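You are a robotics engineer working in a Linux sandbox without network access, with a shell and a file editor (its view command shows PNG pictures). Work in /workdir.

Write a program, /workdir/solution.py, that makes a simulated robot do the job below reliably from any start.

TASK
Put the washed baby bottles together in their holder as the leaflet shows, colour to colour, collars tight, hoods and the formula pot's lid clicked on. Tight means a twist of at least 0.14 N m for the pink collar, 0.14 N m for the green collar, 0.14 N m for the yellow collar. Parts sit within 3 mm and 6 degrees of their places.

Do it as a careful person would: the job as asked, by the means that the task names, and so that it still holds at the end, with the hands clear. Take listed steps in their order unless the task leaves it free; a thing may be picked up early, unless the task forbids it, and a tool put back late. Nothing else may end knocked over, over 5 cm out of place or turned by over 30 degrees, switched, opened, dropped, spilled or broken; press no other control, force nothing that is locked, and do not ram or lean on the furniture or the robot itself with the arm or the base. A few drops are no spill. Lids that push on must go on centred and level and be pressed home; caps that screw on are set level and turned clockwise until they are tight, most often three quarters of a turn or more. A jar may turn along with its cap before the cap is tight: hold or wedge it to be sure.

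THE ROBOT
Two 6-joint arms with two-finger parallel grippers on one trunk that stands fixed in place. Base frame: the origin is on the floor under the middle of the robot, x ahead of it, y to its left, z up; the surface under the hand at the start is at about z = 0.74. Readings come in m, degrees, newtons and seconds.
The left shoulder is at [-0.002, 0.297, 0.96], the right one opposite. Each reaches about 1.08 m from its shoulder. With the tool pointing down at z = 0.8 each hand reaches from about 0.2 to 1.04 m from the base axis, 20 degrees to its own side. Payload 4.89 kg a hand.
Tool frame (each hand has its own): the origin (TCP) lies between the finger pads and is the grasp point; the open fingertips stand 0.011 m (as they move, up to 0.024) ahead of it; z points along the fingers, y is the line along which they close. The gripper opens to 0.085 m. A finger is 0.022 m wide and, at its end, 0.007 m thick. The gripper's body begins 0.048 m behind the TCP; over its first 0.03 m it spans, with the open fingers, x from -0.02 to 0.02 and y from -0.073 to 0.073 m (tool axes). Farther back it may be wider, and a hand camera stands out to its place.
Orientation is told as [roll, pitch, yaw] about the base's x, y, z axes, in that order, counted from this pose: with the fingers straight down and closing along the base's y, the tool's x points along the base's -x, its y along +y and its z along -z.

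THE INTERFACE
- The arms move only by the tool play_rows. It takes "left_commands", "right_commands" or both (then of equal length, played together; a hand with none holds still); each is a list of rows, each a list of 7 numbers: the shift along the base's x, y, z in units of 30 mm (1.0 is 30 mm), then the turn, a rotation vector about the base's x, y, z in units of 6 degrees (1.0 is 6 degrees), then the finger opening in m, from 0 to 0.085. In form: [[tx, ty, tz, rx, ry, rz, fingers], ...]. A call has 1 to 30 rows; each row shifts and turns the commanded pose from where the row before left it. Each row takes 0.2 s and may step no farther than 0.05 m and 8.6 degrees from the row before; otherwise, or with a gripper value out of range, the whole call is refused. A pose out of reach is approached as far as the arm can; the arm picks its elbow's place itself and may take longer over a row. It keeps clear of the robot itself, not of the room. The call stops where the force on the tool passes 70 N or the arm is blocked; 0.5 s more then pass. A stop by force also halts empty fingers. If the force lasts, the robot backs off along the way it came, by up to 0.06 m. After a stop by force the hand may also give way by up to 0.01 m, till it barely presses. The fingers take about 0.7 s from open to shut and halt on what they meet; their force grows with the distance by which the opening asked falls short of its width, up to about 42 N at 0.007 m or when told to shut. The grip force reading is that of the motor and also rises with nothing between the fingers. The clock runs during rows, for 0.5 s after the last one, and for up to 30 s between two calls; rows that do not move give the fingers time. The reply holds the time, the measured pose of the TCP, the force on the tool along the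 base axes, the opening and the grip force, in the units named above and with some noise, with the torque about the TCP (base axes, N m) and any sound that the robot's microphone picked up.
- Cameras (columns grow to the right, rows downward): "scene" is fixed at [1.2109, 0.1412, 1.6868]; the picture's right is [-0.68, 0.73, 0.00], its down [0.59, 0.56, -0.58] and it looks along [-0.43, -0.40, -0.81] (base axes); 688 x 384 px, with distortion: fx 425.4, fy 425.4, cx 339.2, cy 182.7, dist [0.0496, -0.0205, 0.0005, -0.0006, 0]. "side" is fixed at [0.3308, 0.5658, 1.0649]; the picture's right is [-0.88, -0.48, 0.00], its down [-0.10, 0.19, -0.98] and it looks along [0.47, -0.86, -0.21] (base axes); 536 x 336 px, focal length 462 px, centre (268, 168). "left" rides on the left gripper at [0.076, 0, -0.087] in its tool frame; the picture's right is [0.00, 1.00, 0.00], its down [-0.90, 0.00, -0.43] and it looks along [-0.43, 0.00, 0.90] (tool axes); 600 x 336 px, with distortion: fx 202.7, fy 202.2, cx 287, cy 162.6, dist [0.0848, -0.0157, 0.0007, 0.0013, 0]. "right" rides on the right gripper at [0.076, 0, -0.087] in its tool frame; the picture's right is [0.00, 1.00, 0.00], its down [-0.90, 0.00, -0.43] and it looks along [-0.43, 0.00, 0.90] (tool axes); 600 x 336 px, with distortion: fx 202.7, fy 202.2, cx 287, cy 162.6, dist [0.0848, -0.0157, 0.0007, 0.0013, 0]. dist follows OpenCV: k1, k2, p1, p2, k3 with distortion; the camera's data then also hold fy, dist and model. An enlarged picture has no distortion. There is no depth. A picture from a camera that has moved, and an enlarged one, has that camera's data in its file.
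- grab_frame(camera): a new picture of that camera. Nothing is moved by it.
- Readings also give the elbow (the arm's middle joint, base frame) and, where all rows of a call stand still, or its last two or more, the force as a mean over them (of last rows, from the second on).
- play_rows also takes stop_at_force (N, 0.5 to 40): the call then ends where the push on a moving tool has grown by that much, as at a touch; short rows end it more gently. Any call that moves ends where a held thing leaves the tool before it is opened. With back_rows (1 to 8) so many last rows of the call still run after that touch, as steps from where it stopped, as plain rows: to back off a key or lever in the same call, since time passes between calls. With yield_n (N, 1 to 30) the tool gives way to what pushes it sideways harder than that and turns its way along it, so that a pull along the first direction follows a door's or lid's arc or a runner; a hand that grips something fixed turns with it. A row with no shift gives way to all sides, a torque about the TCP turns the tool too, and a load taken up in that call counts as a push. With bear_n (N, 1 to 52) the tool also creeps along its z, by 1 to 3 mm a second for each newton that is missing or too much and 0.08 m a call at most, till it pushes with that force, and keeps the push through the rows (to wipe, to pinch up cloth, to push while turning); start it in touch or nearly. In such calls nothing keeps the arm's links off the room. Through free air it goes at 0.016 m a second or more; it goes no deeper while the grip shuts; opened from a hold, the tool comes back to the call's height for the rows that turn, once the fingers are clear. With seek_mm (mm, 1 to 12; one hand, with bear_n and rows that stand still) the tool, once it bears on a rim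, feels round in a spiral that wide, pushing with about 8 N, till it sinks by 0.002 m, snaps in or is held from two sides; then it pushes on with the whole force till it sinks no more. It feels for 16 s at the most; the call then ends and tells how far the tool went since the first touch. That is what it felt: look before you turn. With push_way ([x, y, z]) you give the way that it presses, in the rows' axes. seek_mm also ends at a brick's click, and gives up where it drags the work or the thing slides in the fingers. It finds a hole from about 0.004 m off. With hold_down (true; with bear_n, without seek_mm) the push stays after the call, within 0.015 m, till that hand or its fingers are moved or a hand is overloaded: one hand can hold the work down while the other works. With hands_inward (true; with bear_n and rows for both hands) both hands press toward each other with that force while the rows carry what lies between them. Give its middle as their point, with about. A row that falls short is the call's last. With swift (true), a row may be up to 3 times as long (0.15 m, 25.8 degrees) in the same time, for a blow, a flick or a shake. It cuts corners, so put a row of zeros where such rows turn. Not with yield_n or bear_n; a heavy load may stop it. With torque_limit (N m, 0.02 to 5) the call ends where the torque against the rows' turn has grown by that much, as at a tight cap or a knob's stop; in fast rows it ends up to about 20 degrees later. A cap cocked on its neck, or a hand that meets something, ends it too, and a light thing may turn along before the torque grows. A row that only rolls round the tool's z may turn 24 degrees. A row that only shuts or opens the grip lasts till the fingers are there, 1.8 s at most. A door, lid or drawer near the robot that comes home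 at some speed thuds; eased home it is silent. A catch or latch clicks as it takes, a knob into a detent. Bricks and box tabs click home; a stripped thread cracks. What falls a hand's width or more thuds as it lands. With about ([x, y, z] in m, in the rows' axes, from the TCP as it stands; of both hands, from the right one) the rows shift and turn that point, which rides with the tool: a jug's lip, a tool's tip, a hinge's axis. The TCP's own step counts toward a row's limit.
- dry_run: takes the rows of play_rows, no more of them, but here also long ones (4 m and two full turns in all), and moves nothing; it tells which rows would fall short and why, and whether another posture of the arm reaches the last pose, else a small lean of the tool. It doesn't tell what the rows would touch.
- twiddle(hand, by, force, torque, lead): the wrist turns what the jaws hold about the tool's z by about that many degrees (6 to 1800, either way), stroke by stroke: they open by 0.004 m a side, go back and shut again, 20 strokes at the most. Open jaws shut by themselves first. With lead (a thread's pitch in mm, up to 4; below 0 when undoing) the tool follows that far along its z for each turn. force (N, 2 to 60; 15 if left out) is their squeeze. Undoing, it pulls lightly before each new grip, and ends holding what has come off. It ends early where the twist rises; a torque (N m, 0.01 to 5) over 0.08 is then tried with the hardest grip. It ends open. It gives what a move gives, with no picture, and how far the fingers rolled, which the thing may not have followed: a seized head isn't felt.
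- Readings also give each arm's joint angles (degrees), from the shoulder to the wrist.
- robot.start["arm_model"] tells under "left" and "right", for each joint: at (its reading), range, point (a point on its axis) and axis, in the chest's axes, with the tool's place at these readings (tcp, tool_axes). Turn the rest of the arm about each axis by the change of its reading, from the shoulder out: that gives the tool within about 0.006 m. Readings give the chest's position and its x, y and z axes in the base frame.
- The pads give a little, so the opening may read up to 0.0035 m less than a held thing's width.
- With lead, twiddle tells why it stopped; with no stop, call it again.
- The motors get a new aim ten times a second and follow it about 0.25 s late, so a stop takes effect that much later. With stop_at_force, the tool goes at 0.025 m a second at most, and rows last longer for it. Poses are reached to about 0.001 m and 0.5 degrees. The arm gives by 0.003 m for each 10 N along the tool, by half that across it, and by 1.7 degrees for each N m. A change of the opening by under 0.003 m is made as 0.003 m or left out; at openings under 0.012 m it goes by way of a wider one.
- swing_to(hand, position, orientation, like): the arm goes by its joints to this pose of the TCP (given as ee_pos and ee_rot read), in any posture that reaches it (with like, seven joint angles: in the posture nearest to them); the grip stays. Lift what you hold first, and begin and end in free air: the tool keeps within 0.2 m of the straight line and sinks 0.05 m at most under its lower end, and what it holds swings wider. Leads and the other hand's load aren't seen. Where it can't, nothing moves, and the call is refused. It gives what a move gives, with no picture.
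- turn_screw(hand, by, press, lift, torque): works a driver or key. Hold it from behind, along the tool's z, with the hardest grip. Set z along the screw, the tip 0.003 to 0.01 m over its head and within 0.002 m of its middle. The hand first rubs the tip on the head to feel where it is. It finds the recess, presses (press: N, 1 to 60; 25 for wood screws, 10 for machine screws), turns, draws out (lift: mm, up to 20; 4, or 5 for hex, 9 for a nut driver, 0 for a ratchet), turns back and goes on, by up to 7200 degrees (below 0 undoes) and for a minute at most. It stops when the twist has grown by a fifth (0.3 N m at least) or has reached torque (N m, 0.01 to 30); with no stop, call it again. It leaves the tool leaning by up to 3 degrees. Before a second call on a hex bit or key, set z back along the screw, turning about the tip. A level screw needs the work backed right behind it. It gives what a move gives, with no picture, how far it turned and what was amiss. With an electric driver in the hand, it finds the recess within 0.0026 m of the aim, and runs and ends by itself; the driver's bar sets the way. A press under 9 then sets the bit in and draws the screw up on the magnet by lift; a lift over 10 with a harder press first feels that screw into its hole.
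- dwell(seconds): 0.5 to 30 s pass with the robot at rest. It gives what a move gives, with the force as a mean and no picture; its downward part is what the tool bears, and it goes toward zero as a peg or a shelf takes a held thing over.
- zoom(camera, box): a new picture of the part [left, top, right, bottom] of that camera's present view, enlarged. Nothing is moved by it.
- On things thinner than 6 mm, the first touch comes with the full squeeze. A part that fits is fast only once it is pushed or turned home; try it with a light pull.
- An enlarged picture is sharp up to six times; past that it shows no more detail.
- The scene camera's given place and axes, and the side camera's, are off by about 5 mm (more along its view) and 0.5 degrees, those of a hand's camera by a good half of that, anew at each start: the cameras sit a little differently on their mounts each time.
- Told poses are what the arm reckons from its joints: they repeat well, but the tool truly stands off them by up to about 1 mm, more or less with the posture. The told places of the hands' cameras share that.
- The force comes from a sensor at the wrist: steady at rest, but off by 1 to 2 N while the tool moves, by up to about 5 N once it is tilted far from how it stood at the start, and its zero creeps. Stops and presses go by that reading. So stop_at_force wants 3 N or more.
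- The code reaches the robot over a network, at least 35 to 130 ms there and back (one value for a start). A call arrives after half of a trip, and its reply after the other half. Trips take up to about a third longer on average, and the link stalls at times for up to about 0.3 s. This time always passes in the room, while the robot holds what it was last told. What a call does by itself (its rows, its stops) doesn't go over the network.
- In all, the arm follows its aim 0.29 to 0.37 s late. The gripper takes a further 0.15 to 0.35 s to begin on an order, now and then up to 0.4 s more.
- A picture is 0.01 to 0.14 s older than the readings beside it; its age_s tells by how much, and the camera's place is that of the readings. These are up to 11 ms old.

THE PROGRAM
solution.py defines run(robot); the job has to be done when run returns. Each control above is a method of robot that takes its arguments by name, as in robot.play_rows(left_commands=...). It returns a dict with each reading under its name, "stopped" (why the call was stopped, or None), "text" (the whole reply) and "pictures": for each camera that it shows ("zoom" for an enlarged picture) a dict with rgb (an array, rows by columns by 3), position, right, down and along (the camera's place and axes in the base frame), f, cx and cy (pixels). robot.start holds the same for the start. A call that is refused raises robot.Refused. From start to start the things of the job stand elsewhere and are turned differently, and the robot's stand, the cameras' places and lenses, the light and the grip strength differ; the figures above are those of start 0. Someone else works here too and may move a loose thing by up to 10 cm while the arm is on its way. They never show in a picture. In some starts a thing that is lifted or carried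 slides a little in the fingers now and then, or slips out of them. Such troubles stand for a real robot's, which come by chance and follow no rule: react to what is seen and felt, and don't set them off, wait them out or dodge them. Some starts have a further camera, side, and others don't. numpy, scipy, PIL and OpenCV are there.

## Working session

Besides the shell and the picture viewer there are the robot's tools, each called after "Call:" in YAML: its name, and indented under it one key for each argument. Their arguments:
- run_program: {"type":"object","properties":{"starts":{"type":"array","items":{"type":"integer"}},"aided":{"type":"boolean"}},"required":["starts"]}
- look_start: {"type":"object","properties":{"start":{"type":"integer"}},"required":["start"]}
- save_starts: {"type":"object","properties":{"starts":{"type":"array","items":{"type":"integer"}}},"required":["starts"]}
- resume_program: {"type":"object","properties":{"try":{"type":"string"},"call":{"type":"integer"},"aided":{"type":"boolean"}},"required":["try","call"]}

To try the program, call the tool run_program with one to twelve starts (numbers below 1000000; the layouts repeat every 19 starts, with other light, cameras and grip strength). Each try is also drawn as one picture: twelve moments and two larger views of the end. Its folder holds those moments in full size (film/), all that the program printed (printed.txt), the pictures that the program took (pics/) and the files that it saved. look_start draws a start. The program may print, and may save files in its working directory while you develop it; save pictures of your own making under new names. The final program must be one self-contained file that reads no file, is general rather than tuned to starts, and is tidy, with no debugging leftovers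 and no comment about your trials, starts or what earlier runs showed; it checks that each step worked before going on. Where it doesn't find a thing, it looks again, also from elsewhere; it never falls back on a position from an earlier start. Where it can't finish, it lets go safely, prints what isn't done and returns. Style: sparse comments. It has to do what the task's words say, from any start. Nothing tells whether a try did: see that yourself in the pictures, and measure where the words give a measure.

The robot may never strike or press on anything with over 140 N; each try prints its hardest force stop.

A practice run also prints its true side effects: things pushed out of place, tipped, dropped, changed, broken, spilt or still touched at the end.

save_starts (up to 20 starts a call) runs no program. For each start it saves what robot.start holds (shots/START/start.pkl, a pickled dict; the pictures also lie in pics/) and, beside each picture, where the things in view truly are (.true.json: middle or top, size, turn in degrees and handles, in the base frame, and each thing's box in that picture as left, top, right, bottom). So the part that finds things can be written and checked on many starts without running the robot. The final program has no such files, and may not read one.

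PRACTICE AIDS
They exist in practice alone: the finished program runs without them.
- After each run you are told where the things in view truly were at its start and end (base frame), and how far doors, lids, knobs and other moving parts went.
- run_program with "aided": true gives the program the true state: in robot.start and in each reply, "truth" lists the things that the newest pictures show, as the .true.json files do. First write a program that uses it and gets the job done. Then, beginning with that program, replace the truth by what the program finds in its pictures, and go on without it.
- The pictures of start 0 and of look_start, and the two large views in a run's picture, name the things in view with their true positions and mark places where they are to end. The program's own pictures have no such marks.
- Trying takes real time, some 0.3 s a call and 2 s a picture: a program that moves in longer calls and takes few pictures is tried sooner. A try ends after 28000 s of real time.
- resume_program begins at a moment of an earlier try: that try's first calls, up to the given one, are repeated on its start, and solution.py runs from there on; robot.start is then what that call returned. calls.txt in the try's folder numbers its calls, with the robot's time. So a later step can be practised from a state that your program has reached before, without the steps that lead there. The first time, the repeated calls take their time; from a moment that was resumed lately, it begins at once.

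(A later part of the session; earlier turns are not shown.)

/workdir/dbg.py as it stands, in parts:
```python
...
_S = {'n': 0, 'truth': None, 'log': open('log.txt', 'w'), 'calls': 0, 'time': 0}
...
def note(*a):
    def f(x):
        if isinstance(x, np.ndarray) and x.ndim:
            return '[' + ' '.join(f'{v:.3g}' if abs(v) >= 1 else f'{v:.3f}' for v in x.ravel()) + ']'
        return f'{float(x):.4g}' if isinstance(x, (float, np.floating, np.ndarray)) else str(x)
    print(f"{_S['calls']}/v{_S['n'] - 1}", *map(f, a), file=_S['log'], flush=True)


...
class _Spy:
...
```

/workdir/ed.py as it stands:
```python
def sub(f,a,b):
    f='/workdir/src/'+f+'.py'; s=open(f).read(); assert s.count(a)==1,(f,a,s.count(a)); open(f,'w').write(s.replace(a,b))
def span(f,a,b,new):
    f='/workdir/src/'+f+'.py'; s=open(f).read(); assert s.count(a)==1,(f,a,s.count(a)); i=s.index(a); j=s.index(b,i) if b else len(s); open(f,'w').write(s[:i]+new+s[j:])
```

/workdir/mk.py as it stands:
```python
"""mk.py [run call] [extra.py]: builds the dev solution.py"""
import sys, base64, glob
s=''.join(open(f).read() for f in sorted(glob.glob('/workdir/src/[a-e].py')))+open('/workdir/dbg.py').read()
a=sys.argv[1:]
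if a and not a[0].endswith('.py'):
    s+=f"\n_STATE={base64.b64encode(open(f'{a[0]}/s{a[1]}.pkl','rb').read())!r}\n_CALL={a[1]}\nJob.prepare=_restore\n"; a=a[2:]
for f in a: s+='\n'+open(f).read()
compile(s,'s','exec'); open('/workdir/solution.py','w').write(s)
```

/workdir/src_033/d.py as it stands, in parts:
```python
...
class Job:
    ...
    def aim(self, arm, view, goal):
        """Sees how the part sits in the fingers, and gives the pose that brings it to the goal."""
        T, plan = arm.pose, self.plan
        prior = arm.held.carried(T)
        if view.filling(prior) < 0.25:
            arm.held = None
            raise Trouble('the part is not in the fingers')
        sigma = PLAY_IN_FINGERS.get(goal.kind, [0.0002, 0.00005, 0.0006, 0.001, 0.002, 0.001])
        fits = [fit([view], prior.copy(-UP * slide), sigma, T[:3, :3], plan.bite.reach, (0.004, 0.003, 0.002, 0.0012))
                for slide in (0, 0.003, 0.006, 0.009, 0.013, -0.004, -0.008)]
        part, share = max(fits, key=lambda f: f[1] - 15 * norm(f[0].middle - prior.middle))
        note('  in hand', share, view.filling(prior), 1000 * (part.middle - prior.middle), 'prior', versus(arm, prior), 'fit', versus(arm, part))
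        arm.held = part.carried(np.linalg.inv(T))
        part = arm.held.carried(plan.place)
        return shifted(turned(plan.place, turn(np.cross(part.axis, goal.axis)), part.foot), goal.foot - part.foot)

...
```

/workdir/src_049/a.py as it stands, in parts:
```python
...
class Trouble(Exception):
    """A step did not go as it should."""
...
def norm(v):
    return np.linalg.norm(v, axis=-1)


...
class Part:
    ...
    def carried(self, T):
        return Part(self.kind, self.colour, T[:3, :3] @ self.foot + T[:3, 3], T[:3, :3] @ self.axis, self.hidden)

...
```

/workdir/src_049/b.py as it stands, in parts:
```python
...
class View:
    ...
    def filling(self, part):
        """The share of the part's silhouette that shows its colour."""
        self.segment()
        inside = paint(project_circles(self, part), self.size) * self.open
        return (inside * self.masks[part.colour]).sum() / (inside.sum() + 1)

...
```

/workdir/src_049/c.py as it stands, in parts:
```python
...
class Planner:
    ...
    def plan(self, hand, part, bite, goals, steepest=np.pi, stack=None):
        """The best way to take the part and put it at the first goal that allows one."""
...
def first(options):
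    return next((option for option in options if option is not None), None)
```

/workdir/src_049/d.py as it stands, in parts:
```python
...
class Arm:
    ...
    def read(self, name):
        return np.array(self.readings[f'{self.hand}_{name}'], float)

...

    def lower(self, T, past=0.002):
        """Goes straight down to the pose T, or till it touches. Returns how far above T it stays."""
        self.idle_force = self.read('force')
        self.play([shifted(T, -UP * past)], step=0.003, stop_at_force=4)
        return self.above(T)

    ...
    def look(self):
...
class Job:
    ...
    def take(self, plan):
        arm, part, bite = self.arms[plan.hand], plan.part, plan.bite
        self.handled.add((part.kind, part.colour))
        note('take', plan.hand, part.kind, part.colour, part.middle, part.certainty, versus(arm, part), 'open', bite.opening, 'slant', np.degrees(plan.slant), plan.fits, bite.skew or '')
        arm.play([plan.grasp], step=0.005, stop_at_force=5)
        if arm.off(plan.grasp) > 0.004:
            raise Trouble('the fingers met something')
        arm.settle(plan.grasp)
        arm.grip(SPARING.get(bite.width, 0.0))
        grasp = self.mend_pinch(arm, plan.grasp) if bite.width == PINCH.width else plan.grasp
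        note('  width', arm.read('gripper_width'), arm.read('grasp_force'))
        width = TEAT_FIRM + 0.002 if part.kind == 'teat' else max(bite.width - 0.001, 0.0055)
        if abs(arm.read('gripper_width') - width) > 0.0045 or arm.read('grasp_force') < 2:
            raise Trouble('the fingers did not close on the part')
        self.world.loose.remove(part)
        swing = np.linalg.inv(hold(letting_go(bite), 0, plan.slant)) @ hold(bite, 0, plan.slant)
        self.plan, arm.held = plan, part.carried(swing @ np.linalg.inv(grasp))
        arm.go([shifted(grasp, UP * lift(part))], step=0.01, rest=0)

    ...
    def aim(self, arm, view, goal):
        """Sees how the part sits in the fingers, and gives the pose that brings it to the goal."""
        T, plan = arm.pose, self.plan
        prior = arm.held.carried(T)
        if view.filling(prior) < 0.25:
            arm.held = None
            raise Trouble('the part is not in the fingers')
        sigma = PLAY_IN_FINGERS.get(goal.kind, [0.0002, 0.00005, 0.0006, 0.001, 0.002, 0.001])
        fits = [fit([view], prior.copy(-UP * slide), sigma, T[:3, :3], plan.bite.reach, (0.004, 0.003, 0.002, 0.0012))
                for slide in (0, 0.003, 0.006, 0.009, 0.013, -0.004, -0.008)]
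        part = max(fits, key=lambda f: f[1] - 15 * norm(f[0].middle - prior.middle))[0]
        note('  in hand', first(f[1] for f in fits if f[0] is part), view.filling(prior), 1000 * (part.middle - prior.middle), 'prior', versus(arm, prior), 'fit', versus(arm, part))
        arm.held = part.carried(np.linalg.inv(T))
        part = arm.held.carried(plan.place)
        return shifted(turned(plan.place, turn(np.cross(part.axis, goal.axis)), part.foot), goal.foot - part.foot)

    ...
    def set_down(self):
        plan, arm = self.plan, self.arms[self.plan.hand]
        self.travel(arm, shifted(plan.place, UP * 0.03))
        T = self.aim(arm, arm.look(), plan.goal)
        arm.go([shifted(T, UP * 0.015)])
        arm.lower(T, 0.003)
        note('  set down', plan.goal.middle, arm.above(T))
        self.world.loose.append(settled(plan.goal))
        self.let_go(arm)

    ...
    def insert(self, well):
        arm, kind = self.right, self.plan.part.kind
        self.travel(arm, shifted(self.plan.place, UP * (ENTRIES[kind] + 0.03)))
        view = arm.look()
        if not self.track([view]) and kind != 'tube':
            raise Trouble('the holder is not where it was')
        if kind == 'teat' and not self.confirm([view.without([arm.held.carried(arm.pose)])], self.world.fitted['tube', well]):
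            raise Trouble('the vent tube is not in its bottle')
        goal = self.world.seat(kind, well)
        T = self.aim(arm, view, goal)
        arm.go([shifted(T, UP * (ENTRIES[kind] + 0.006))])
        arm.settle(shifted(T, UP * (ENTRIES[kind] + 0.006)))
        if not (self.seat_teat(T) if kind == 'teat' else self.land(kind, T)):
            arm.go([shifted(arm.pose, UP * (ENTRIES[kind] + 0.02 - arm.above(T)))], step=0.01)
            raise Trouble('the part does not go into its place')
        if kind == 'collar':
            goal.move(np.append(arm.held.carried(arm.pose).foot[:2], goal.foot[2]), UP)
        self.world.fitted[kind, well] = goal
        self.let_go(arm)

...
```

```bash
cd /workdir && cat > /tmp/e.py <<'EOF'
from ed import *
sub('d', '''        """Sees how the part sits in the fingers, and gives the pose that brings it to the goal."""
''', '''        """Sees how the part sits in the fingers, and gives the pose that brings it to the goal; None if it sits askew."""
''')
sub('d', "        if view.filling(prior) < 0.25:\n", "        if not arm.holding():\n")
sub('d', "        part = max(fits, key=lambda f: f[1] - 15 * norm(f[0].middle - prior.middle))[0]\n", "        part, share = max(fits, key=lambda f: f[1] - 15 * norm(f[0].middle - prior.middle))\n")
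sub('d', "first(f[1] for f in fits if f[0] is part), ", "share, ")
sub('d', "        arm.held = part.carried(np.linalg.inv(T))\n", "        if share < 0.12 or view.filling(part) < 0.25:\n            return None\n        arm.held = part.carried(np.linalg.inv(T))\n")
sub('d', """        T = self.aim(arm, arm.look(), plan.goal)
""", """        T = first([self.aim(arm, arm.look(), plan.goal), plan.place])
""")
sub('d', """        T = self.aim(arm, view, goal)
""", """        T = self.aim(arm, view, goal)
        if T is None:
            raise Trouble('the part sits askew in the fingers')
""")
sub('d', """    def lower(self, T, past=0.002):""", """    def holding(self):
        return self.read('grasp_force') > 2 and self.read('gripper_width') > 0.001

    def lower(self, T, past=0.002):""")
sub('d', "> 0.0045 or arm.read('grasp_force') < 2:", "> 0.0045 or not arm.holding():")
EOF
PYTHONPATH=. python /tmp/e.py; grep -h "width" runs/0[3-5]*/log.txt | awk '$2=="width" && $3<0.027 {print $3, $4}' | sort -n | awk '{printf "%s/%s ", $1,$2}' | cut -c1-2500
```

```text
0/20.4 0/24.9 0/26.6 0/27 0/27 0/28 0.0027/34.2 0.0028/28.4 0.003/20.9 0.003/33.8 0.003/34.3 0.003/34.5 0.0032/21.3 0.0032/27.6 0.0064/32.6 0.0067/39.2 0.0069/33.2 0.0069/33.3 0.007/39.4 0.0076/27.3 0.0076/34 0.0076/37 0.0076/39.5 0.0076/39.8 0.0076/39.9 0.0076/41.4 0.0077/26.1 0.008/30.6 0.008/30.7 0.018/33 0.0184/33.1 0.0184/33.8 0.0195/0 0.0204/14.5 0.0208/9 0.0211/10 0.0211/8 0.0211/8.6 0.0211/8.7 0.0211/9.1 0.0211/9.2 0.0211/9.5 0.0212/7.8 0.0212/8.3 0.0212/8.4 0.0212/8.4 0.0212/8.7 0.0212/8.7 0.0212/8.8 0.0212/9.4 0.0212/9.6 0.0213/6.1 0.0213/8.7 0.0213/8.9 0.0213/9.1 0.0213/9.4 0.0215/7 0.0215/7.4 0.0215/8.1 0.0215/8.7 0.0215/9.5 0.0216/10.1 0.0216/6.6 0.0216/6.7 0.0216/6.8 0.0216/6.9 0.0216/7 0.0216/7.1 0.0216/7.2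 0.0216/7.2 0.0216/7.3 0.0216/7.3 0.0216/7.3 0.0216/7.3 0.0216/7.3 0.0216/7.4 0.0216/7.4 0.0216/7.4 0.0216/7.4 0.0216/7.4 0.0216/7.4 0.0216/7.5 0.0216/7.5 0.0216/7.5 0.0216/7.5 0.0216/7.6 0.0216/7.6 0.0216/7.6 0.0216/7.7 0.0216/7.8 0.0216/7.9 0.0216/7.9 0.0216/8 0.0216/8 0.0216/8.1 0.0216/8.1 0.0216/8.1 0.0216/8.2 0.0216/8.2 0.0216/8.2 0.0216/8.3 0.0216/8.3 0.0216/8.3 0.0216/8.5 0.0216/8.7 0.0216/8.7 0.0216/8.7 0.0216/8.9 0.0216/8.9 0.0216/9.1 0.0216/9.1 0.0217/7.6 0.0217/8 0.0217/8.3 0.0218/6.9 0.0218/7.4 0.0218/7.6 0.0218/7.8 0.0218/7.9 0.0218/8.2 0.0219/6.1 0.0219/6.2 0.0219/6.3 0.0219/6.4 0.0219/6.4 0.0219/6.6 0.0219/6.6 0.0219/6.7 0.022/5.9 0.022/5.9 0.022/6.4 0.022/6.4 0.022/6.6 0.022/6.6 0.022/6.7 0.022/6.7 0.022/6.7 0.022/6.8 0.022/6.9 0.022/7 0.022/7 0.022/7 0.022/7.6 0.022/8 0.022/9.8 0.0221/6.5 0.0221/6.6 0.0224/5.6 0.0224/5.7 0.0224/5.8 0.0224/6 0.0224/6.1 0.0224/6.1 0.0224/6.1 0.0224/6.4 0.0226/6.7 0.0231/19.2 0.0244/15.1 
```

```bash
cd /workdir && cat > /tmp/e.py <<'EOF'
from ed import *
sub('d', "note('  in hand', share, ", "note('  in hand', share, arm.read('gripper_width'), arm.read('grasp_force'), ")
EOF
PYTHONPATH=. python /tmp/e.py; cat > x8.py <<'EOF'
_RNG = np.random.default_rng()
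_P = {'bottle': 0.3, 'tube': 0.4, 'teat': 0.3, 'collar': 0.25, 'hood': 0.25, 'pot': 0.3, 'lid': 0.3}
_travel = Job.travel
def _travel_drop(self, arm, T, opening=None):
    if self.active is arm and arm.held and _RNG.random() < _P[arm.held.kind] and _S.get('drops', 0) < 12:
        _S['drop'] = arm
    try:
        _travel(self, arm, T, opening)
    finally:
        _S['drop'] = None
Job.travel = _travel_drop
_get = _Spy.__getattr__
def _get_drop(self, name):
    call = _get(self, name)
    def dropping(**kw):
        arm = _S.get('drop')
        if name == 'play_rows' and arm and len(kw[arm.hand + '_commands']) > 4:
            rows = [list(r) for r in kw[arm.hand + '_commands']]
            k = int(_RNG.integers(0, len(rows) - 3))
            w = float(min(0.085, arm.read('gripper_width') + 0.012))
            rows = rows[:k] + [r[:6] + [w] for r in rows[k:k + 3]]
            _S['drop'] = None; _S['drops'] = _S.get('drops', 0) + 1
            r = dict(call(**{arm.hand + '_commands': rows}))
            r['stopped'] = 'the held thing left the tool'
            note('DROP', arm.held.kind, arm.held.colour, np.array(r[arm.hand + '_ee_pos']))
            return r
        return call(**kw)
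    return dropping
_Spy.__getattr__ = _get_drop
EOF
python mk.py x8.py
```

```text
(no output)
```

Call:
run_program:
  starts: [0,1,2,3,4,5,6,8,9,10,11,12]
  aided: true

```text
start 0: the program ran to its end; ended at 2056 s after 779 calls; force stops 0; side effects: feed vent1 on the floor; picture: runs/055_start0/film.png
truly, at the start (base frame, m): pink baby bottle middle [0.821, -0.471, 0.795], turned 53.0 degrees; vent tube middle [0.738, 0.057, 0.751], turned -42.0 degrees; teat middle [0.703, -0.391, 0.759], turned 116.0 degrees; green baby bottle middle [0.824, -0.006, 0.795], turned 106.0 degrees; vent tube middle [0.909, -0.208, 0.751], turned -29.0 degrees; teat middle [0.639, -0.422, 0.759], turned 172.0 degrees; yellow baby bottle middle [0.995, 0.02, 0.795], turned 24.0 degrees; vent tube middle [0.705, -0.231, 0.751], turned -100.0 degrees; teat middle [0.608, -0.511, 0.759], turned -98.0 degrees; formula pot middle [0.732, -0.569, 0.771], turned 77.0 degrees; pink collar middle [0.595, -0.114, 0.75], turned -67.0 degrees; pink hood middle [0.574, -0.425, 0.763], turned -14.0 degrees; green collar middle [0.833, -0.574, 0.75], turned -80.0 degrees; green hood middle [0.583, -0.216, 0.763], turned 56.0 degrees; yellow collar middle [0.902, -0.399, 0.75], turned 63.0 degrees; yellow hood middle [0.681, -0.125, 0.763], turned -5.0 degrees
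truly, at the end (base frame, m): pink baby bottle middle [0.822, -0.19, 0.827], turned 75.0 degrees; vent tube middle [0.805, -0.223, 0.792], turned 149.0 degrees; teat middle [0.703, -0.391, 0.759], turned 116.0 degrees; green baby bottle middle [0.824, -0.006, 0.795], turned 106.0 degrees; vent tube middle [-0.478, -0.245, 0.011], turned -102.0 degrees; teat middle [0.639, -0.422, 0.759], turned 172.0 degrees; yellow baby bottle middle [0.808, -0.294, 0.801], turned 149.0 degrees; vent tube middle [0.547, -0.203, 0.786], turned 118.0 degrees; teat middle [0.608, -0.511, 0.759], turned -98.0 degrees; formula pot middle [0.808, -0.374, 0.777], turned -163.0 degrees; pink collar middle [0.597, -0.101, 0.75], turned -61.0 degrees; pink hood middle [0.574, -0.425, 0.763], turned -14.0 degrees; green collar middle [0.833, -0.574, 0.75], turned -80.0 degrees; green hood middle [0.59, -0.253, 0.763], turned 65.0 degrees; yellow collar middle [0.902, -0.399, 0.75], turned 63.0 degrees; yellow hood middle [0.683, -0.124, 0.763], turned -5.0 degrees
ll: the part is not where it was.
At the pink well: the part is nowhere to be seen.
At the pink well: the part is not where it was.
At the pink well: the part is nowhere to be seen.
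At the pink well: the part is not where it was.
At the yellow well: the part slipped out of the fingers.
At the yellow well: the part slipped out of the fingers.
At the green well: the part slipped out of the fingers.
At the green well: the part slipped out of the fingers.
At the green well: the part does not go into its place.
While putting that right: the part slipped out of the fingers.
At the green well: the part slipped out of the fingers.
At the green well: the part is not where it was.
At the green well: there is no way to take the part.
At the green well: there is no way to take the part.
At the green well: there is no way to take the part.
At the green well: there is no way to take the part.
At the green well: there is no way to take the part.
At the green well: there is no way to take the part.
At the yellow well: there is no way to take the part.
At the yellow well: there is no way to take the part.
At the yellow well: there is no way to take the part.
At the yellow well: there is no way to take the part.
At the yellow well: there is no way to take the part.
At the yellow well: there is no way to take the part.
At the yellow well: there is no way to take the part.
At the yellow well: there is no way to take the part.
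At the yellow well: there is no way to take the part.
At the yellow well: there is no way to take the part.
At the yellow well: there is no way to take the part.
At the yellow well: there is no way to take the part.
At the purple well: the part slipped out of the fingers.
At the purple well: the part slipped out of the fingers.
At the purple well: the part has come off.
At the purple well: the part has come off.
At the purple well: the part has come off.
At the purple well: the part has come off.
At the purple well: the part has come off.
At the purple well: the part has come off.
At the purple well: the part has come off.
At the purple well: the part has come off.
At the purple well: the part has come off.
Not done: bottle in the pink well, tube in the pink well, tube in the green well, tube in the yellow well, teat in the pink well, teat in the green well, teat in the yellow well, collar in the pink well, collar in the green well, collar in the yellow well, hood in the pink well, hood in the green well, hood in the yellow well, lid in the purple well.

start 1: the program ran to its end; ended at 1916 s after 1073 calls; force stops 0; side effects: none; picture: runs/055_start1/film.png
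truly, at the start (base frame, m): pink baby bottle middle [0.691, -0.685, 0.795], turned -106.0 degrees; vent tube middle [0.834, -0.02, 0.751], turned -14.0 degrees; teat middle [0.505, -0.269, 0.759], turned -38.0 degrees; green baby bottle middle [0.591, -0.061, 0.795], turned -114.0 degrees; vent tube middle [0.787, 0.044, 0.751], turned -149.0 degrees; teat middle [0.556, -0.472, 0.759], turned 174.0 degrees; yellow baby bottle middle [0.573, -0.302, 0.795], turned 95.0 degrees; vent tube middle [0.782, -0.163, 0.751], turned -44.0 degrees; teat middle [0.53, -0.578, 0.759], turned -161.0 degrees; formula pot middle [0.492, -0.648, 0.771], turned 20.0 degrees; pink collar middle [0.383, -0.076, 0.75], turned 61.0 degrees; pink hood middle [0.782, -0.361, 0.763], turned 69.0 degrees; green collar middle [0.673, -0.585, 0.75], turned -102.0 degrees; green hood middle [0.487, -0.416, 0.763], turned -58.0 degrees; yellow collar middle [0.746, -0.492, 0.75], turned -72.0 degrees; yellow hood middle [0.596, 0.053, 0.763], turned 39.0 degrees
truly, at the end (base frame, m): pink baby bottle middle [0.656, -0.184, 0.801], turned 175.0 degrees; vent tube middle [0.657, -0.264, 0.822], turned 175.0 degrees; teat middle [0.656, -0.184, 0.878], turned -146.0 degrees; green baby bottle middle [0.657, -0.264, 0.801], turned 150.0 degrees; teat middle [0.657, -0.265, 0.878], turned 104.0 degrees; yellow baby bottle middle [0.656, -0.345, 0.801], turned -2.0 degrees; vent tube middle [0.656, -0.345, 0.822], turned 133.0 degrees; teat middle [0.656, -0.346, 0.878], turned 124.0 degrees; formula pot middle [0.657, -0.418, 0.79], turned -6.0 degrees; pink collar middle [0.656, -0.184, 0.855], turned 103.0 degrees; pink hood middle [0.656, -0.184, 0.88], turned -41.0 degrees; green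 collar middle [0.657, -0.264, 0.855], turned 80.0 degrees; green hood middle [0.657, -0.264, 0.88], turned -37.0 degrees; yellow collar middle [0.656, -0.345, 0.855], turned 3.0 degrees; yellow hood middle [0.656, -0.345, 0.88], turned 0.0 degrees; formula pot lid middle [0.836, -0.573, 0.746], turned 108.0 degrees
At the green well: the part slipped out of the fingers.
At the pink well: the part slipped out of the fingers.
At the pink well: the part slipped out of the fingers.
At the pink well: the part slipped out of the fingers.
At the purple well: the part slipped out of the fingers.
At the purple well: the part slipped out of the fingers.
At the purple well: the part is nowhere to be seen.
At the purple well: the part is nowhere to be seen.
At the purple well: the part is nowhere to be seen.
At the purple well: the part is nowhere to be seen.
At the purple well: the part is nowhere to be seen.
At the purple well: the part is nowhere to be seen.
At the purple well: the part is nowhere to be seen.
At the purple well: the part is nowhere to be seen.
Not done: pot in the purple well, lid in the purple well.

start 2: the program ran to its end; ended at 1930 s after 1002 calls; force stops 0; side effects: none; picture: runs/055_start2/film.png
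truly, at the start (base frame, m): pink baby bottle middle [0.756, -0.502, 0.795], turned -150.0 degrees; vent tube middle [0.922, 0.02, 0.751], turned -176.0 degrees; teat middle [0.647, -0.187, 0.759], turned -30.0 degrees; green baby bottle middle [0.513, 0.111, 0.795], turned 143.0 degrees; vent tube middle [0.618, 0.068, 0.751], turned 31.0 degrees; teat middle [0.593, -0.247, 0.759], turned -119.0 degrees; yellow baby bottle middle [0.628, -0.042, 0.795], turned -95.0 degrees; vent tube middle [0.568, -0.107, 0.751], turned 87.0 degrees; teat middle [0.66, -0.457, 0.759], turned -117.0 degrees; formula pot middle [0.591, -0.584, 0.771], turned 169.0 degrees; pink collar middle [0.453, -0.083, 0.75], turned 12.0 degrees; pink hood middle [0.736, -0.428, 0.763], turned 4.0 degrees; green collar middle [0.579, -0.336, 0.75], turned -165.0 degrees; green hood middle [0.862, -0.119, 0.763], turned -89.0 degrees; yellow collar middle [0.667, -0.311, 0.75], turned -171.0 degrees; yellow hood middle [0.773, 0.11, 0.763], turned 27.0 degrees
truly, at the end (base frame, m): pink baby bottle middle [0.758, -0.085, 0.801], turned 82.0 degrees; vent tube middle [0.758, -0.165, 0.822], turned -45.0 degrees; teat middle [0.759, -0.164, 0.878], turned 178.0 degrees; green baby bottle middle [0.758, -0.165, 0.801], turned -33.0 degrees; vent tube middle [0.758, -0.085, 0.822], turned -66.0 degrees; teat middle [0.758, -0.085, 0.878], turned 138.0 degrees; yellow baby bottle middle [0.756, -0.245, 0.801], turned 31.0 degrees; vent tube middle [0.757, -0.245, 0.822], turned -24.0 degrees; teat middle [0.757, -0.245, 0.878], turned 147.0 degrees; formula pot middle [0.756, -0.325, 0.777], turned -131.0 degrees; pink collar middle [0.758, -0.085, 0.855], turned 114.0 degrees; pink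 hood middle [0.758, -0.085, 0.88], turned 43.0 degrees; green collar middle [0.758, -0.165, 0.855], turned -2.0 degrees; green hood middle [0.758, -0.165, 0.88], turned -39.0 degrees; yellow collar middle [0.756, -0.245, 0.855], turned -129.0 degrees; yellow hood middle [0.756, -0.245, 0.88], turned 4.0 degrees
At the pink well: the part slipped out of the fingers.
At the pink well: the part is not where it was.
At the pink well: the part is hemmed in.
At the pink well: the part is hemmed in.
At the pink well: the part is hemmed in.
At the pink well: the part is hemmed in.
At the yellow well: the part slipped out of the fingers.
At the yellow well: the part slipped out of the fingers.
At the yellow well: the part slipped out of the fingers.
At the yellow well: the part slipped out of the fingers.
At the pink well: the part slipped out of the fingers.
At the pink well: the part is not where it was.
At the pink well: the part slipped out of the fingers.
At the pink well: the part slipped out of the fingers.
At the green well: the part slipped out of the fingers.
At the green well: the part is not where it was.
At the yellow well: the part slipped out of the fingers.
At the yellow well: the part slipped out of the fingers.
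At the yellow well: the part slipped out of the fingers.
The bottles and the pot are put together.

start 3: the program ran to its end; ended at 2259 s after 919 calls; force stops 0; side effects: none; picture: runs/055_start3/film.png
truly, at the start (base frame, m): pink baby bottle middle [0.747, -0.424, 0.795], turned -162.0 degrees; vent tube middle [0.681, 0.171, 0.759], turned -54.0 degrees; teat middle [0.637, -0.123, 0.759], turned -98.0 degrees; green baby bottle middle [0.709, 0.059, 0.795], turned -38.0 degrees; vent tube middle [0.908, 0.077, 0.751], turned 0.0 degrees; teat middle [0.851, -0.153, 0.759], turned -92.0 degrees; yellow baby bottle middle [0.463, 0.069, 0.795], turned 14.0 degrees; vent tube middle [0.508, -0.138, 0.751], turned 53.0 degrees; teat middle [0.643, -0.5, 0.759], turned 164.0 degrees; formula pot middle [0.722, -0.541, 0.771], turned 15.0 degrees; pink collar middle [0.859, -0.218, 0.75], turned -97.0 degrees; pink hood middle [0.848, -0.441, 0.763], turned 39.0 degrees; green collar middle [0.532, -0.43, 0.75], turned -1.0 degrees; green hood middle [0.659, -0.272, 0.763], turned -72.0 degrees; yellow collar middle [0.602, -0.352, 0.75], turned 122.0 degrees; yellow hood middle [0.554, 0.049, 0.763], turned 59.0 degrees
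truly, at the end (base frame, m): pink baby bottle middle [0.756, -0.082, 0.801], turned 86.0 degrees; vent tube middle [0.756, -0.082, 0.822], turned -165.0 degrees; teat middle [0.756, -0.082, 0.878], turned 107.0 degrees; green baby bottle middle [0.755, -0.162, 0.801], turned -146.0 degrees; vent tube middle [0.688, -0.094, 0.786], turned 59.0 degrees; teat middle [0.756, -0.162, 0.878], turned 140.0 degrees; yellow baby bottle middle [0.755, -0.243, 0.801], turned -35.0 degrees; vent tube middle [0.756, -0.162, 0.822], turned -129.0 degrees; teat middle [0.643, -0.5, 0.759], turned 164.0 degrees; formula pot middle [0.154, -0.101, 0.077], turned -103.0 degrees; pink collar middle [0.756, -0.082, 0.855], turned -43.0 degrees; pink hood middle [0.756, -0.082, 0.88], turned 79.0 degrees; green collar middle [0.755, -0.162, 0.855], turned 141.0 degrees; green hood middle [0.755, -0.162, 0.88], turned -162.0 degrees; yellow collar middle [0.6, -0.354, 0.75], turned 124.0 degrees; yellow hood middle [0.554, 0.049, 0.763], turned 59.0 degrees
At the yellow well: the part slipped out of the fingers.
At the yellow well: the part slipped out of the fingers.
At the pink well: the part slipped out of the fingers.
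At the pink well: the part slipped out of the fingers.
At the pink well: the part slipped out of the fingers.
At the pink well: the part is not where it was.
At the pink well: there is no way to take the part.
At the pink well: there is no way to take the part.
At the green well: there is no way to take the part.
At the green well: there is no way to take the part.
At the green well: the part is not where it was.
At the green well: the part is not where it was.
At the yellow well: there is no way to take the part.
At the yellow well: there is no way to take the part.
At the yellow well: there is no way to take the part.
At the yellow well: there is no way to take the part.
At the yellow well: there is no way to take the part.
At the yellow well: there is no way to take the part.
At the yellow well: there is no way to take the part.
At the yellow well: there is no way to take the part.
At the yellow well: there is no way to take the part.
At the yellow well: there is no way to take the part.
At the yellow well: there is no way to take the part.
At the yellow well: there is no way to take the part.
At the pink well: the part slipped out of the fingers.
At the purple well: the part slipped out of the fingers.
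At the purple well: the part slipped out of the fingers.
At the purple well: the part slipped out of the fingers.
At the purple well: the part slipped out of the fingers.
At the purple well: the part slipped out of the fingers.
At the purple well: the part is nowhere to be seen.
At the purple well: the part is nowhere to be seen.
At the purple well: the part is nowhere to be seen.
At the purple well: the part is nowhere to be seen.
At the purple well: the part is nowhere to be seen.
Not done: tube in the yellow well, teat in the yellow well, collar in the yellow well, hood in the yellow well, pot in the purple well, lid in the purple well.

start 4: the program ran to its end; ended at 2361 s after 1352 calls; force stops 0; side effects: none; picture: runs/055_start4/film.png
truly, at the start (base frame, m): pink baby bottle middle [0.706, -0.232, 0.795], turned -171.0 degrees; vent tube middle [0.381, 0.253, 0.751], turned 57.0 degrees; teat middle [0.711, 0.222, 0.759], turned -133.0 degrees; green baby bottle middle [0.631, 0.066, 0.795], turned -26.0 degrees; vent tube middle [0.389, -0.089, 0.751], turned 100.0 degrees; teat middle [0.422, -0.227, 0.759], turned -15.0 degrees; yellow baby bottle middle [0.717, -0.11, 0.795], turned 99.0 degrees; vent tube middle [0.568, 0.212, 0.76], turned -16.0 degrees; teat middle [0.551, -0.517, 0.759], turned -83.0 degrees; formula pot middle [0.803, -0.444, 0.771], turned -165.0 degrees; pink collar middle [0.358, 0.077, 0.75], turned 150.0 degrees; pink hood middle [0.457, -0.447, 0.763], turned 53.0 degrees; green collar middle [0.647, -0.443, 0.75], turned -55.0 degrees; green hood middle [0.5, -0.214, 0.763], turned 156.0 degrees; yellow collar middle [0.549, 0.108, 0.75], turned 79.0 degrees; yellow hood middle [0.453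, 0.114, 0.763], turned 58.0 degrees
truly, at the end (base frame, m): pink baby bottle middle [0.608, -0.03, 0.801], turned 124.0 degrees; vent tube middle [0.608, -0.03, 0.822], turned -52.0 degrees; teat middle [0.61, -0.111, 0.878], turned -155.0 degrees; green baby bottle middle [0.61, -0.111, 0.801], turned 3.0 degrees; vent tube middle [0.609, -0.191, 0.822], turned 93.0 degrees; teat middle [0.608, -0.03, 0.878], turned -118.0 degrees; yellow baby bottle middle [0.61, -0.191, 0.801], turned 98.0 degrees; vent tube middle [0.61, -0.111, 0.822], turned -12.0 degrees; teat middle [0.581, -0.161, 0.791], turned -42.0 degrees; formula pot middle [0.604, -0.276, 0.79], turned -45.0 degrees; pink collar middle [0.608, -0.03, 0.855], turned -53.0 degrees; pink hood middle [0.608, -0.03, 0.88], turned 95.0 degrees; green collar middle [0.711, -0.244, 0.75], turned 117.0 degrees; green hood middle [0.502, -0.216, 0.763], turned 155.0 degrees; yellow collar middle [0.549, 0.108, 0.75], turned 79.0 degrees; yellow hood middle [0.453, 0.114, 0.763], turned 58.0 degrees
At the pink well: the part slipped out of the fingers.
At the yellow well: the part slipped out of the fingers.
At the yellow well: the part slipped out of the fingers.
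At the yellow well: the part slipped out of the fingers.
At the yellow well: the part slipped out of the fingers.
At the yellow well: the part is nowhere to be seen.
At the yellow well: the part is nowhere to be seen.
At the yellow well: the part is nowhere to be seen.
At the yellow well: the part is nowhere to be seen.
At the yellow well: the part is nowhere to be seen.
At the yellow well: the part is nowhere to be seen.
At the yellow well: the part is nowhere to be seen.
At the yellow well: the part is nowhere to be seen.
At the yellow well: the part is nowhere to be seen.
At the yellow well: the part is nowhere to be seen.
At the green well: the part slipped out of the fingers.
At the green well: the part is not where it was.
At the green well: the fingers met something.
At the green well: the part is not where it was.
At the green well: the part is nowhere to be seen.
At the green well: the part is not where it was.
At the green well: the part is not where it was.
At the green well: the part is not where it was.
At the green well: the part is nowhere to be seen.
At the green well: the part is nowhere to be seen.
At the green well: the fingers met something.
At the green well: the part is not where it was.
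At the purple well: the holder is not where it was.
At the purple well: the holder is not where it was.
At the purple well: the part slipped out of the fingers.
At the purple well: the part is not where it was.
At the purple well: the part is nowhere to be seen.
At the purple well: the part is nowhere to be seen.
At the purple well: there is no way to take the part.
At the purple well: there is no way to take the part.
At the purple well: there is no way to take the part.
At the purple well: there is no way to take the part.
At the purple well: there is no way to take the part.
Not done: teat in the yellow well, collar in the green well, collar in the yellow well, hood in the green well, hood in the yellow well, lid in the purple well.

start 5: the program ran to its end; ended at 1536 s after 846 calls; force stops 0; side effects: none; picture: runs/055_start5/film.png
truly, at the start (base frame, m): pink baby bottle middle [0.756, -0.204, 0.795], turned 180.0 degrees; vent tube middle [0.514, 0.239, 0.751], turned -20.0 degrees; teat middle [0.535, -0.3, 0.759], turned -163.0 degrees; green baby bottle middle [0.561, 0.08, 0.795], turned -20.0 degrees; vent tube middle [0.586, 0.202, 0.751], turned -36.0 degrees; teat middle [0.384, -0.018, 0.759], turned 154.0 degrees; yellow baby bottle middle [0.756, -0.091, 0.795], turned -134.0 degrees; vent tube middle [0.531, -0.011, 0.751], turned 15.0 degrees; teat middle [0.542, -0.225, 0.759], turned -3.0 degrees; formula pot middle [0.725, -0.473, 0.771], turned -162.0 degrees; pink collar middle [0.429, 0.163, 0.75], turned 55.0 degrees; pink hood middle [0.622, -0.512, 0.763], turned -3.0 degrees; green collar middle [0.594, -0.409, 0.75], turned -123.0 degrees; green hood middle [0.441, -0.164, 0.763], turned 38.0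 degrees; yellow collar middle [0.71, -0.366, 0.75], turned 103.0 degrees; yellow hood middle [0.672, 0.155, 0.763], turned 155.0 degrees
truly, at the end (base frame, m): pink baby bottle middle [0.658, -0.036, 0.801], turned 72.0 degrees; vent tube middle [0.658, -0.036, 0.822], turned -51.0 degrees; teat middle [0.657, -0.196, 0.878], turned 71.0 degrees; green baby bottle middle [0.657, -0.115, 0.801], turned 60.0 degrees; vent tube middle [0.657, -0.115, 0.822], turned -159.0 degrees; teat middle [0.657, -0.035, 0.878], turned 24.0 degrees; yellow baby bottle middle [0.657, -0.196, 0.801], turned 82.0 degrees; vent tube middle [0.657, -0.196, 0.822], turned -47.0 degrees; teat middle [0.657, -0.115, 0.878], turned -128.0 degrees; formula pot middle [0.655, -0.277, 0.777], turned -108.0 degrees; pink collar middle [0.658, -0.036, 0.855], turned -166.0 degrees; pink hood middle [0.658, -0.036, 0.88], turned -71.0 degrees; green collar middle [0.657, -0.115, 0.855], turned 116.0 degrees; green hood middle [0.657, -0.115, 0.88], turned 29.0 degrees; yellow collar middle [0.657, -0.196, 0.855], turned -56.0 degrees; yellow hood middle [0.657, -0.196, 0.88], turned -151.0 degrees
At the green well: the part slipped out of the fingers.
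At the pink well: the part slipped out of the fingers.
At the green well: the fingers did not close on the part.
At the green well: the part slipped out of the fingers.
At the pink well: the part slipped out of the fingers.
At the pink well: the part slipped out of the fingers.
At the pink well: the part slipped out of the fingers.
At the yellow well: the part slipped out of the fingers.
The bottles and the pot are put together.

start 6: the program ran to its end; ended at 1838 s after 973 calls; force stops 0; side effects: none; picture: runs/055_start6/film.png
truly, at the start (base frame, m): pink baby bottle middle [0.747, -0.288, 0.795], turned 14.0 degrees; vent tube middle [0.517, -0.104, 0.751], turned 127.0 degrees; teat middle [0.373, 0.106, 0.759], turned -17.0 degrees; green baby bottle middle [0.654, 0.05, 0.795], turned -112.0 degrees; vent tube middle [0.546, 0.019, 0.751], turned 141.0 degrees; teat middle [0.49, -0.33, 0.759], turned 65.0 degrees; yellow baby bottle middle [0.787, -0.092, 0.795], turned 116.0 degrees; vent tube middle [0.47, 0.052, 0.751], turned -4.0 degrees; teat middle [0.479, -0.403, 0.759], turned -41.0 degrees; formula pot middle [0.661, -0.57, 0.771], turned -155.0 degrees; pink collar middle [0.599, 0.132, 0.75], turned -22.0 degrees; pink hood middle [0.591, -0.438, 0.763], turned -174.0 degrees; green collar middle [0.75, -0.557, 0.75], turned 108.0 degrees; green hood middle [0.557, -0.194, 0.763], turned 131.0 degrees; yellow collar middle [0.758, -0.215, 0.75], turned -10.0 degrees; yellow hood middle [0.416, -0.07, 0.763], turned -52.0 degrees
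truly, at the end (base frame, m): pink baby bottle middle [0.656, -0.088, 0.801], turned -77.0 degrees; vent tube middle [0.656, -0.167, 0.822], turned -134.0 degrees; teat middle [0.656, -0.247, 0.878], turned 91.0 degrees; green baby bottle middle [0.656, -0.168, 0.801], turned 146.0 degrees; vent tube middle [0.656, -0.248, 0.822], turned 110.0 degrees; teat middle [0.656, -0.167, 0.878], turned 160.0 degrees; yellow baby bottle middle [0.655, -0.248, 0.801], turned 11.0 degrees; vent tube middle [0.656, -0.087, 0.822], turned -95.0 degrees; teat middle [0.656, -0.087, 0.878], turned -127.0 degrees; formula pot middle [0.656, -0.329, 0.777], turned -134.0 degrees; pink collar middle [0.656, -0.088, 0.855], turned 118.0 degrees; pink hood middle [0.656, -0.088, 0.88], turned -144.0 degrees; green collar middle [0.656, -0.168, 0.855], turned -123.0 degrees; green hood middle [0.656, -0.168, 0.88], turned 152.0 degrees; yellow collar middle [0.655, -0.248, 0.855], turned 60.0 degrees; yellow hood middle [0.655, -0.248, 0.88], turned -86.0 degrees
At the pink well: the part slipped out of the fingers.
At the green well: the part slipped out of the fingers.
At the green well: the fingers met something.
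At the green well: the fingers did not close on the part.
At the green well: the fingers did not close on the part.
At the green well: the part slipped out of the fingers.
At the yellow well: the part slipped out of the fingers.
At the yellow well: the part slipped out of the fingers.
At the yellow well: the part slipped out of the fingers.
At the yellow well: the part slipped out of the fingers.
At the yellow well: the part slipped out of the fingers.
At the pink well: the part slipped out of the fingers.
At the green well: the part slipped out of the fingers.
At the green well: the part slipped out of the fingers.
At the green well: the part slipped out of the fingers.
At the green well: the part slipped out of the fingers.
The bottles and the pot are put together.

start 8: the program ran to its end; ended at 1954 s after 1030 calls; force stops 0; side effects: none; picture: runs/055_start8/film.png
truly, at the start (base frame, m): pink baby bottle middle [0.617, -0.274, 0.795], turned 156.0 degrees; vent tube middle [0.536, 0.15, 0.751], turned -91.0 degrees; teat middle [0.799, 0.082, 0.759], turned 149.0 degrees; green baby bottle middle [0.644, 0.071, 0.795], turned 153.0 degrees; vent tube middle [0.975, 0.121, 0.751], turned 44.0 degrees; teat middle [0.72, 0.121, 0.759], turned 166.0 degrees; yellow baby bottle middle [0.495, -0.008, 0.795], turned -72.0 degrees; vent tube middle [0.718, 0.212, 0.751], turned 130.0 degrees; teat middle [0.473, -0.412, 0.759], turned -63.0 degrees; formula pot middle [0.531, -0.329, 0.771], turned -138.0 degrees; pink collar middle [0.657, -0.061, 0.75], turned -108.0 degrees; pink hood middle [0.694, -0.427, 0.763], turned 127.0 degrees; green collar middle [0.939, -0.492, 0.75], turned 147.0 degrees; green hood middle [0.642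, -0.174, 0.763], turned -153.0 degrees; yellow collar middle [0.85, -0.17, 0.75], turned 53.0 degrees; yellow hood middle [0.48, 0.082, 0.763], turned 79.0 degrees
truly, at the end (base frame, m): pink baby bottle middle [0.758, -0.035, 0.801], turned 104.0 degrees; vent tube middle [0.757, -0.115, 0.822], turned 129.0 degrees; teat middle [0.757, -0.115, 0.878], turned -18.0 degrees; green baby bottle middle [0.757, -0.115, 0.801], turned -9.0 degrees; vent tube middle [0.757, -0.195, 0.822], turned -146.0 degrees; teat middle [0.758, -0.034, 0.878], turned 8.0 degrees; yellow baby bottle middle [0.757, -0.195, 0.801], turned 152.0 degrees; vent tube middle [0.758, -0.034, 0.822], turned -3.0 degrees; teat middle [0.757, -0.195, 0.878], turned -168.0 degrees; formula pot middle [0.749, -0.275, 0.791], turned 176.0 degrees; pink collar middle [0.758, -0.035, 0.855], turned 117.0 degrees; pink hood middle [0.758, -0.035, 0.88], turned 160.0 degrees; green collar middle [0.757, -0.115, 0.855], turned -111.0 degrees; green hood middle [0.757, -0.115, 0.88], turned -153.0 degrees; yellow collar middle [0.757, -0.195, 0.855], turned 97.0 degrees; yellow hood middle [0.757, -0.195, 0.88], turned 58.0 degrees
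At the pink well: the part slipped out of the fingers.
At the pink well: the part slipped out of the fingers.
At the pink well: the part slipped out of the fingers.
At the yellow well: the part slipped out of the fingers.
At the yellow well: the part slipped out of the fingers.
At the pink well: the part is not where it was.
At the purple well: the part slipped out of the fingers.
At the purple well: the part is nowhere to be seen.
At the purple well: the part is not where it was.
At the purple well: the part is nowhere to be seen.
At the purple well: the part is not where it was.
At the purple well: the part is nowhere to be seen.
At the purple well: the part is not where it was.
At the purple well: the part is nowhere to be seen.
At the purple well: the part is nowhere to be seen.
At the purple well: the part is nowhere to be seen.
At the purple well: the part is not where it was.
At the purple well: the part is nowhere to be seen.
Not done: pot in the purple well, lid in the purple well.

start 9: the program ran to its end; ended at 1603 s after 835 calls; force stops 0; side effects: none; picture: runs/055_start9/film.png
truly, at the start (base frame, m): pink baby bottle middle [0.812, -0.505, 0.795], turned 60.0 degrees; vent tube middle [0.475, 0.0, 0.751], turned -156.0 degrees; teat middle [0.501, -0.158, 0.759], turned 99.0 degrees; green baby bottle middle [0.623, 0.175, 0.795], turned -14.0 degrees; vent tube middle [0.537, 0.087, 0.751], turned -1.0 degrees; teat middle [0.578, -0.071, 0.759], turned -166.0 degrees; yellow baby bottle middle [0.763, -0.135, 0.795], turned -122.0 degrees; vent tube middle [0.778, -0.046, 0.751], turned -81.0 degrees; teat middle [0.574, -0.416, 0.759], turned -113.0 degrees; formula pot middle [0.673, -0.374, 0.771], turned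 105.0 degrees; pink collar middle [0.42, -0.121, 0.75], turned 107.0 degrees; pink hood middle [0.434, -0.467, 0.763], turned -47.0 degrees; green collar middle [0.504, -0.312, 0.75], turned 109.0 degrees; green hood middle [0.46, -0.222, 0.763], turned -104.0 degrees; yellow collar middle [0.562, -0.234, 0.75], turned 32.0 degrees; yellow hood middle [0.374, 0.154, 0.763], turned -57.0 degrees
truly, at the end (base frame, m): pink baby bottle middle [0.654, -0.035, 0.801], turned -163.0 degrees; vent tube middle [0.655, -0.035, 0.822], turned 33.0 degrees; teat middle [0.655, -0.035, 0.878], turned -30.0 degrees; green baby bottle middle [0.654, -0.115, 0.801], turned -124.0 degrees; vent tube middle [0.653, -0.115, 0.822], turned 66.0 degrees; teat middle [0.654, -0.115, 0.878], turned -82.0 degrees; yellow baby bottle middle [0.652, -0.196, 0.801], turned -122.0 degrees; vent tube middle [0.659, -0.076, 0.783], turned -126.0 degrees; teat middle [0.574, -0.416, 0.759], turned -113.0 degrees; formula pot middle [0.652, -0.275, 0.777], turned 117.0 degrees; pink collar middle [0.654, -0.035, 0.855], turned -22.0 degrees; pink hood middle [0.654, -0.035, 0.88], turned -7.0 degrees; green collar middle [0.654, -0.115, 0.855], turned 31.0 degrees; green hood middle [0.654, -0.115, 0.88], turned -105.0 degrees; yellow collar middle [0.563, -0.236, 0.75], turned 33.0 degrees; yellow hood middle [0.374, 0.154, 0.763], turned -57.0 degrees
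At the pink well: the part slipped out of the fingers.
At the pink well: the part slipped out of the fingers.
At the green well: the part slipped out of the fingers.
At the pink well: the part slipped out of the fingers.
At the green well: the part slipped out of the fingers.
At the green well: the part slipped out of the fingers.
At the green well: the part slipped out of the fingers.
At the green well: the part is not where it was.
At the yellow well: the part is not where it was.
At the yellow well: the part is nowhere to be seen.
At the yellow well: the part is not where it was.
At the yellow well: the part is not where it was.
At the yellow well: the part is nowhere to be seen.
At the yellow well: the part is not where it was.
At the yellow well: the part is not where it was.
At the yellow well: the part is nowhere to be seen.
At the yellow well: the part is not where it was.
At the yellow well: the part is not where it was.
At the yellow well: the part is nowhere to be seen.
At the yellow well: the part is not where it was.
Not done: tube in the yellow well, teat in the yellow well, collar in the yellow well, hood in the yellow well.

start 10: the program ran to its end; ended at 2123 s after 1140 calls; force stops 0; side effects: none; picture: runs/055_start10/film.png
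truly, at the start (base frame, m): pink baby bottle middle [0.527, -0.159, 0.795], turned 54.0 degrees; vent tube middle [0.692, -0.042, 0.751], turned 174.0 degrees; teat middle [0.634, 0.0, 0.759], turned -68.0 degrees; green baby bottle middle [0.777, -0.127, 0.795], turned -73.0 degrees; vent tube middle [0.538, 0.126, 0.76], turned 5.0 degrees; teat middle [0.783, -0.262, 0.759], turned -178.0 degrees; yellow baby bottle middle [0.558, -0.037, 0.795], turned -121.0 degrees; vent tube middle [0.75, 0.105, 0.751], turned -129.0 degrees; teat middle [0.478, -0.539, 0.759], turned 159.0 degrees; formula pot middle [0.636, -0.475, 0.771], turned -107.0 degrees; pink collar middle [0.54, -0.256, 0.75], turned -135.0 degrees; pink hood middle [0.6, -0.591, 0.763], turned 12.0 degrees; green collar middle [0.51, -0.377, 0.75], turned 12.0 degrees; green hood middle [0.788, -0.382, 0.763], turned 96.0 degrees; yellow collar middle [0.674, -0.558, 0.75], turned 153.0 degrees; yellow hood middle [0.411, -0.069, 0.763], turned 3.0 degrees
truly, at the end (base frame, m): pink baby bottle middle [0.655, -0.133, 0.801], turned -49.0 degrees; teat middle [0.67, -0.098, 0.782], turned 87.0 degrees; green baby bottle middle [0.654, -0.213, 0.801], turned 174.0 degrees; teat middle [0.654, -0.213, 0.878], turned -63.0 degrees; yellow baby bottle middle [0.652, -0.295, 0.801], turned -152.0 degrees; vent tube middle [0.652, -0.295, 0.822], turned 39.0 degrees; teat middle [0.656, -0.133, 0.878], turned -141.0 degrees; formula pot middle [0.653, -0.374, 0.777], turned -96.0 degrees; pink collar middle [0.655, -0.133, 0.855], turned 31.0 degrees; pink hood middle [0.655, -0.133, 0.88], turned 52.0 degrees; green collar middle [0.654, -0.213, 0.855], turned -8.0 degrees; green hood middle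 [0.654, -0.213, 0.88], turned 76.0 degrees; yellow collar middle [0.674, -0.558, 0.75], turned 153.0 degrees; yellow hood middle [0.413, -0.071, 0.763], turned 2.0 degrees; formula pot lid middle [0.653, -0.374, 0.806], turned -65.0 degrees
At the pink well: the part slipped out of the fingers.
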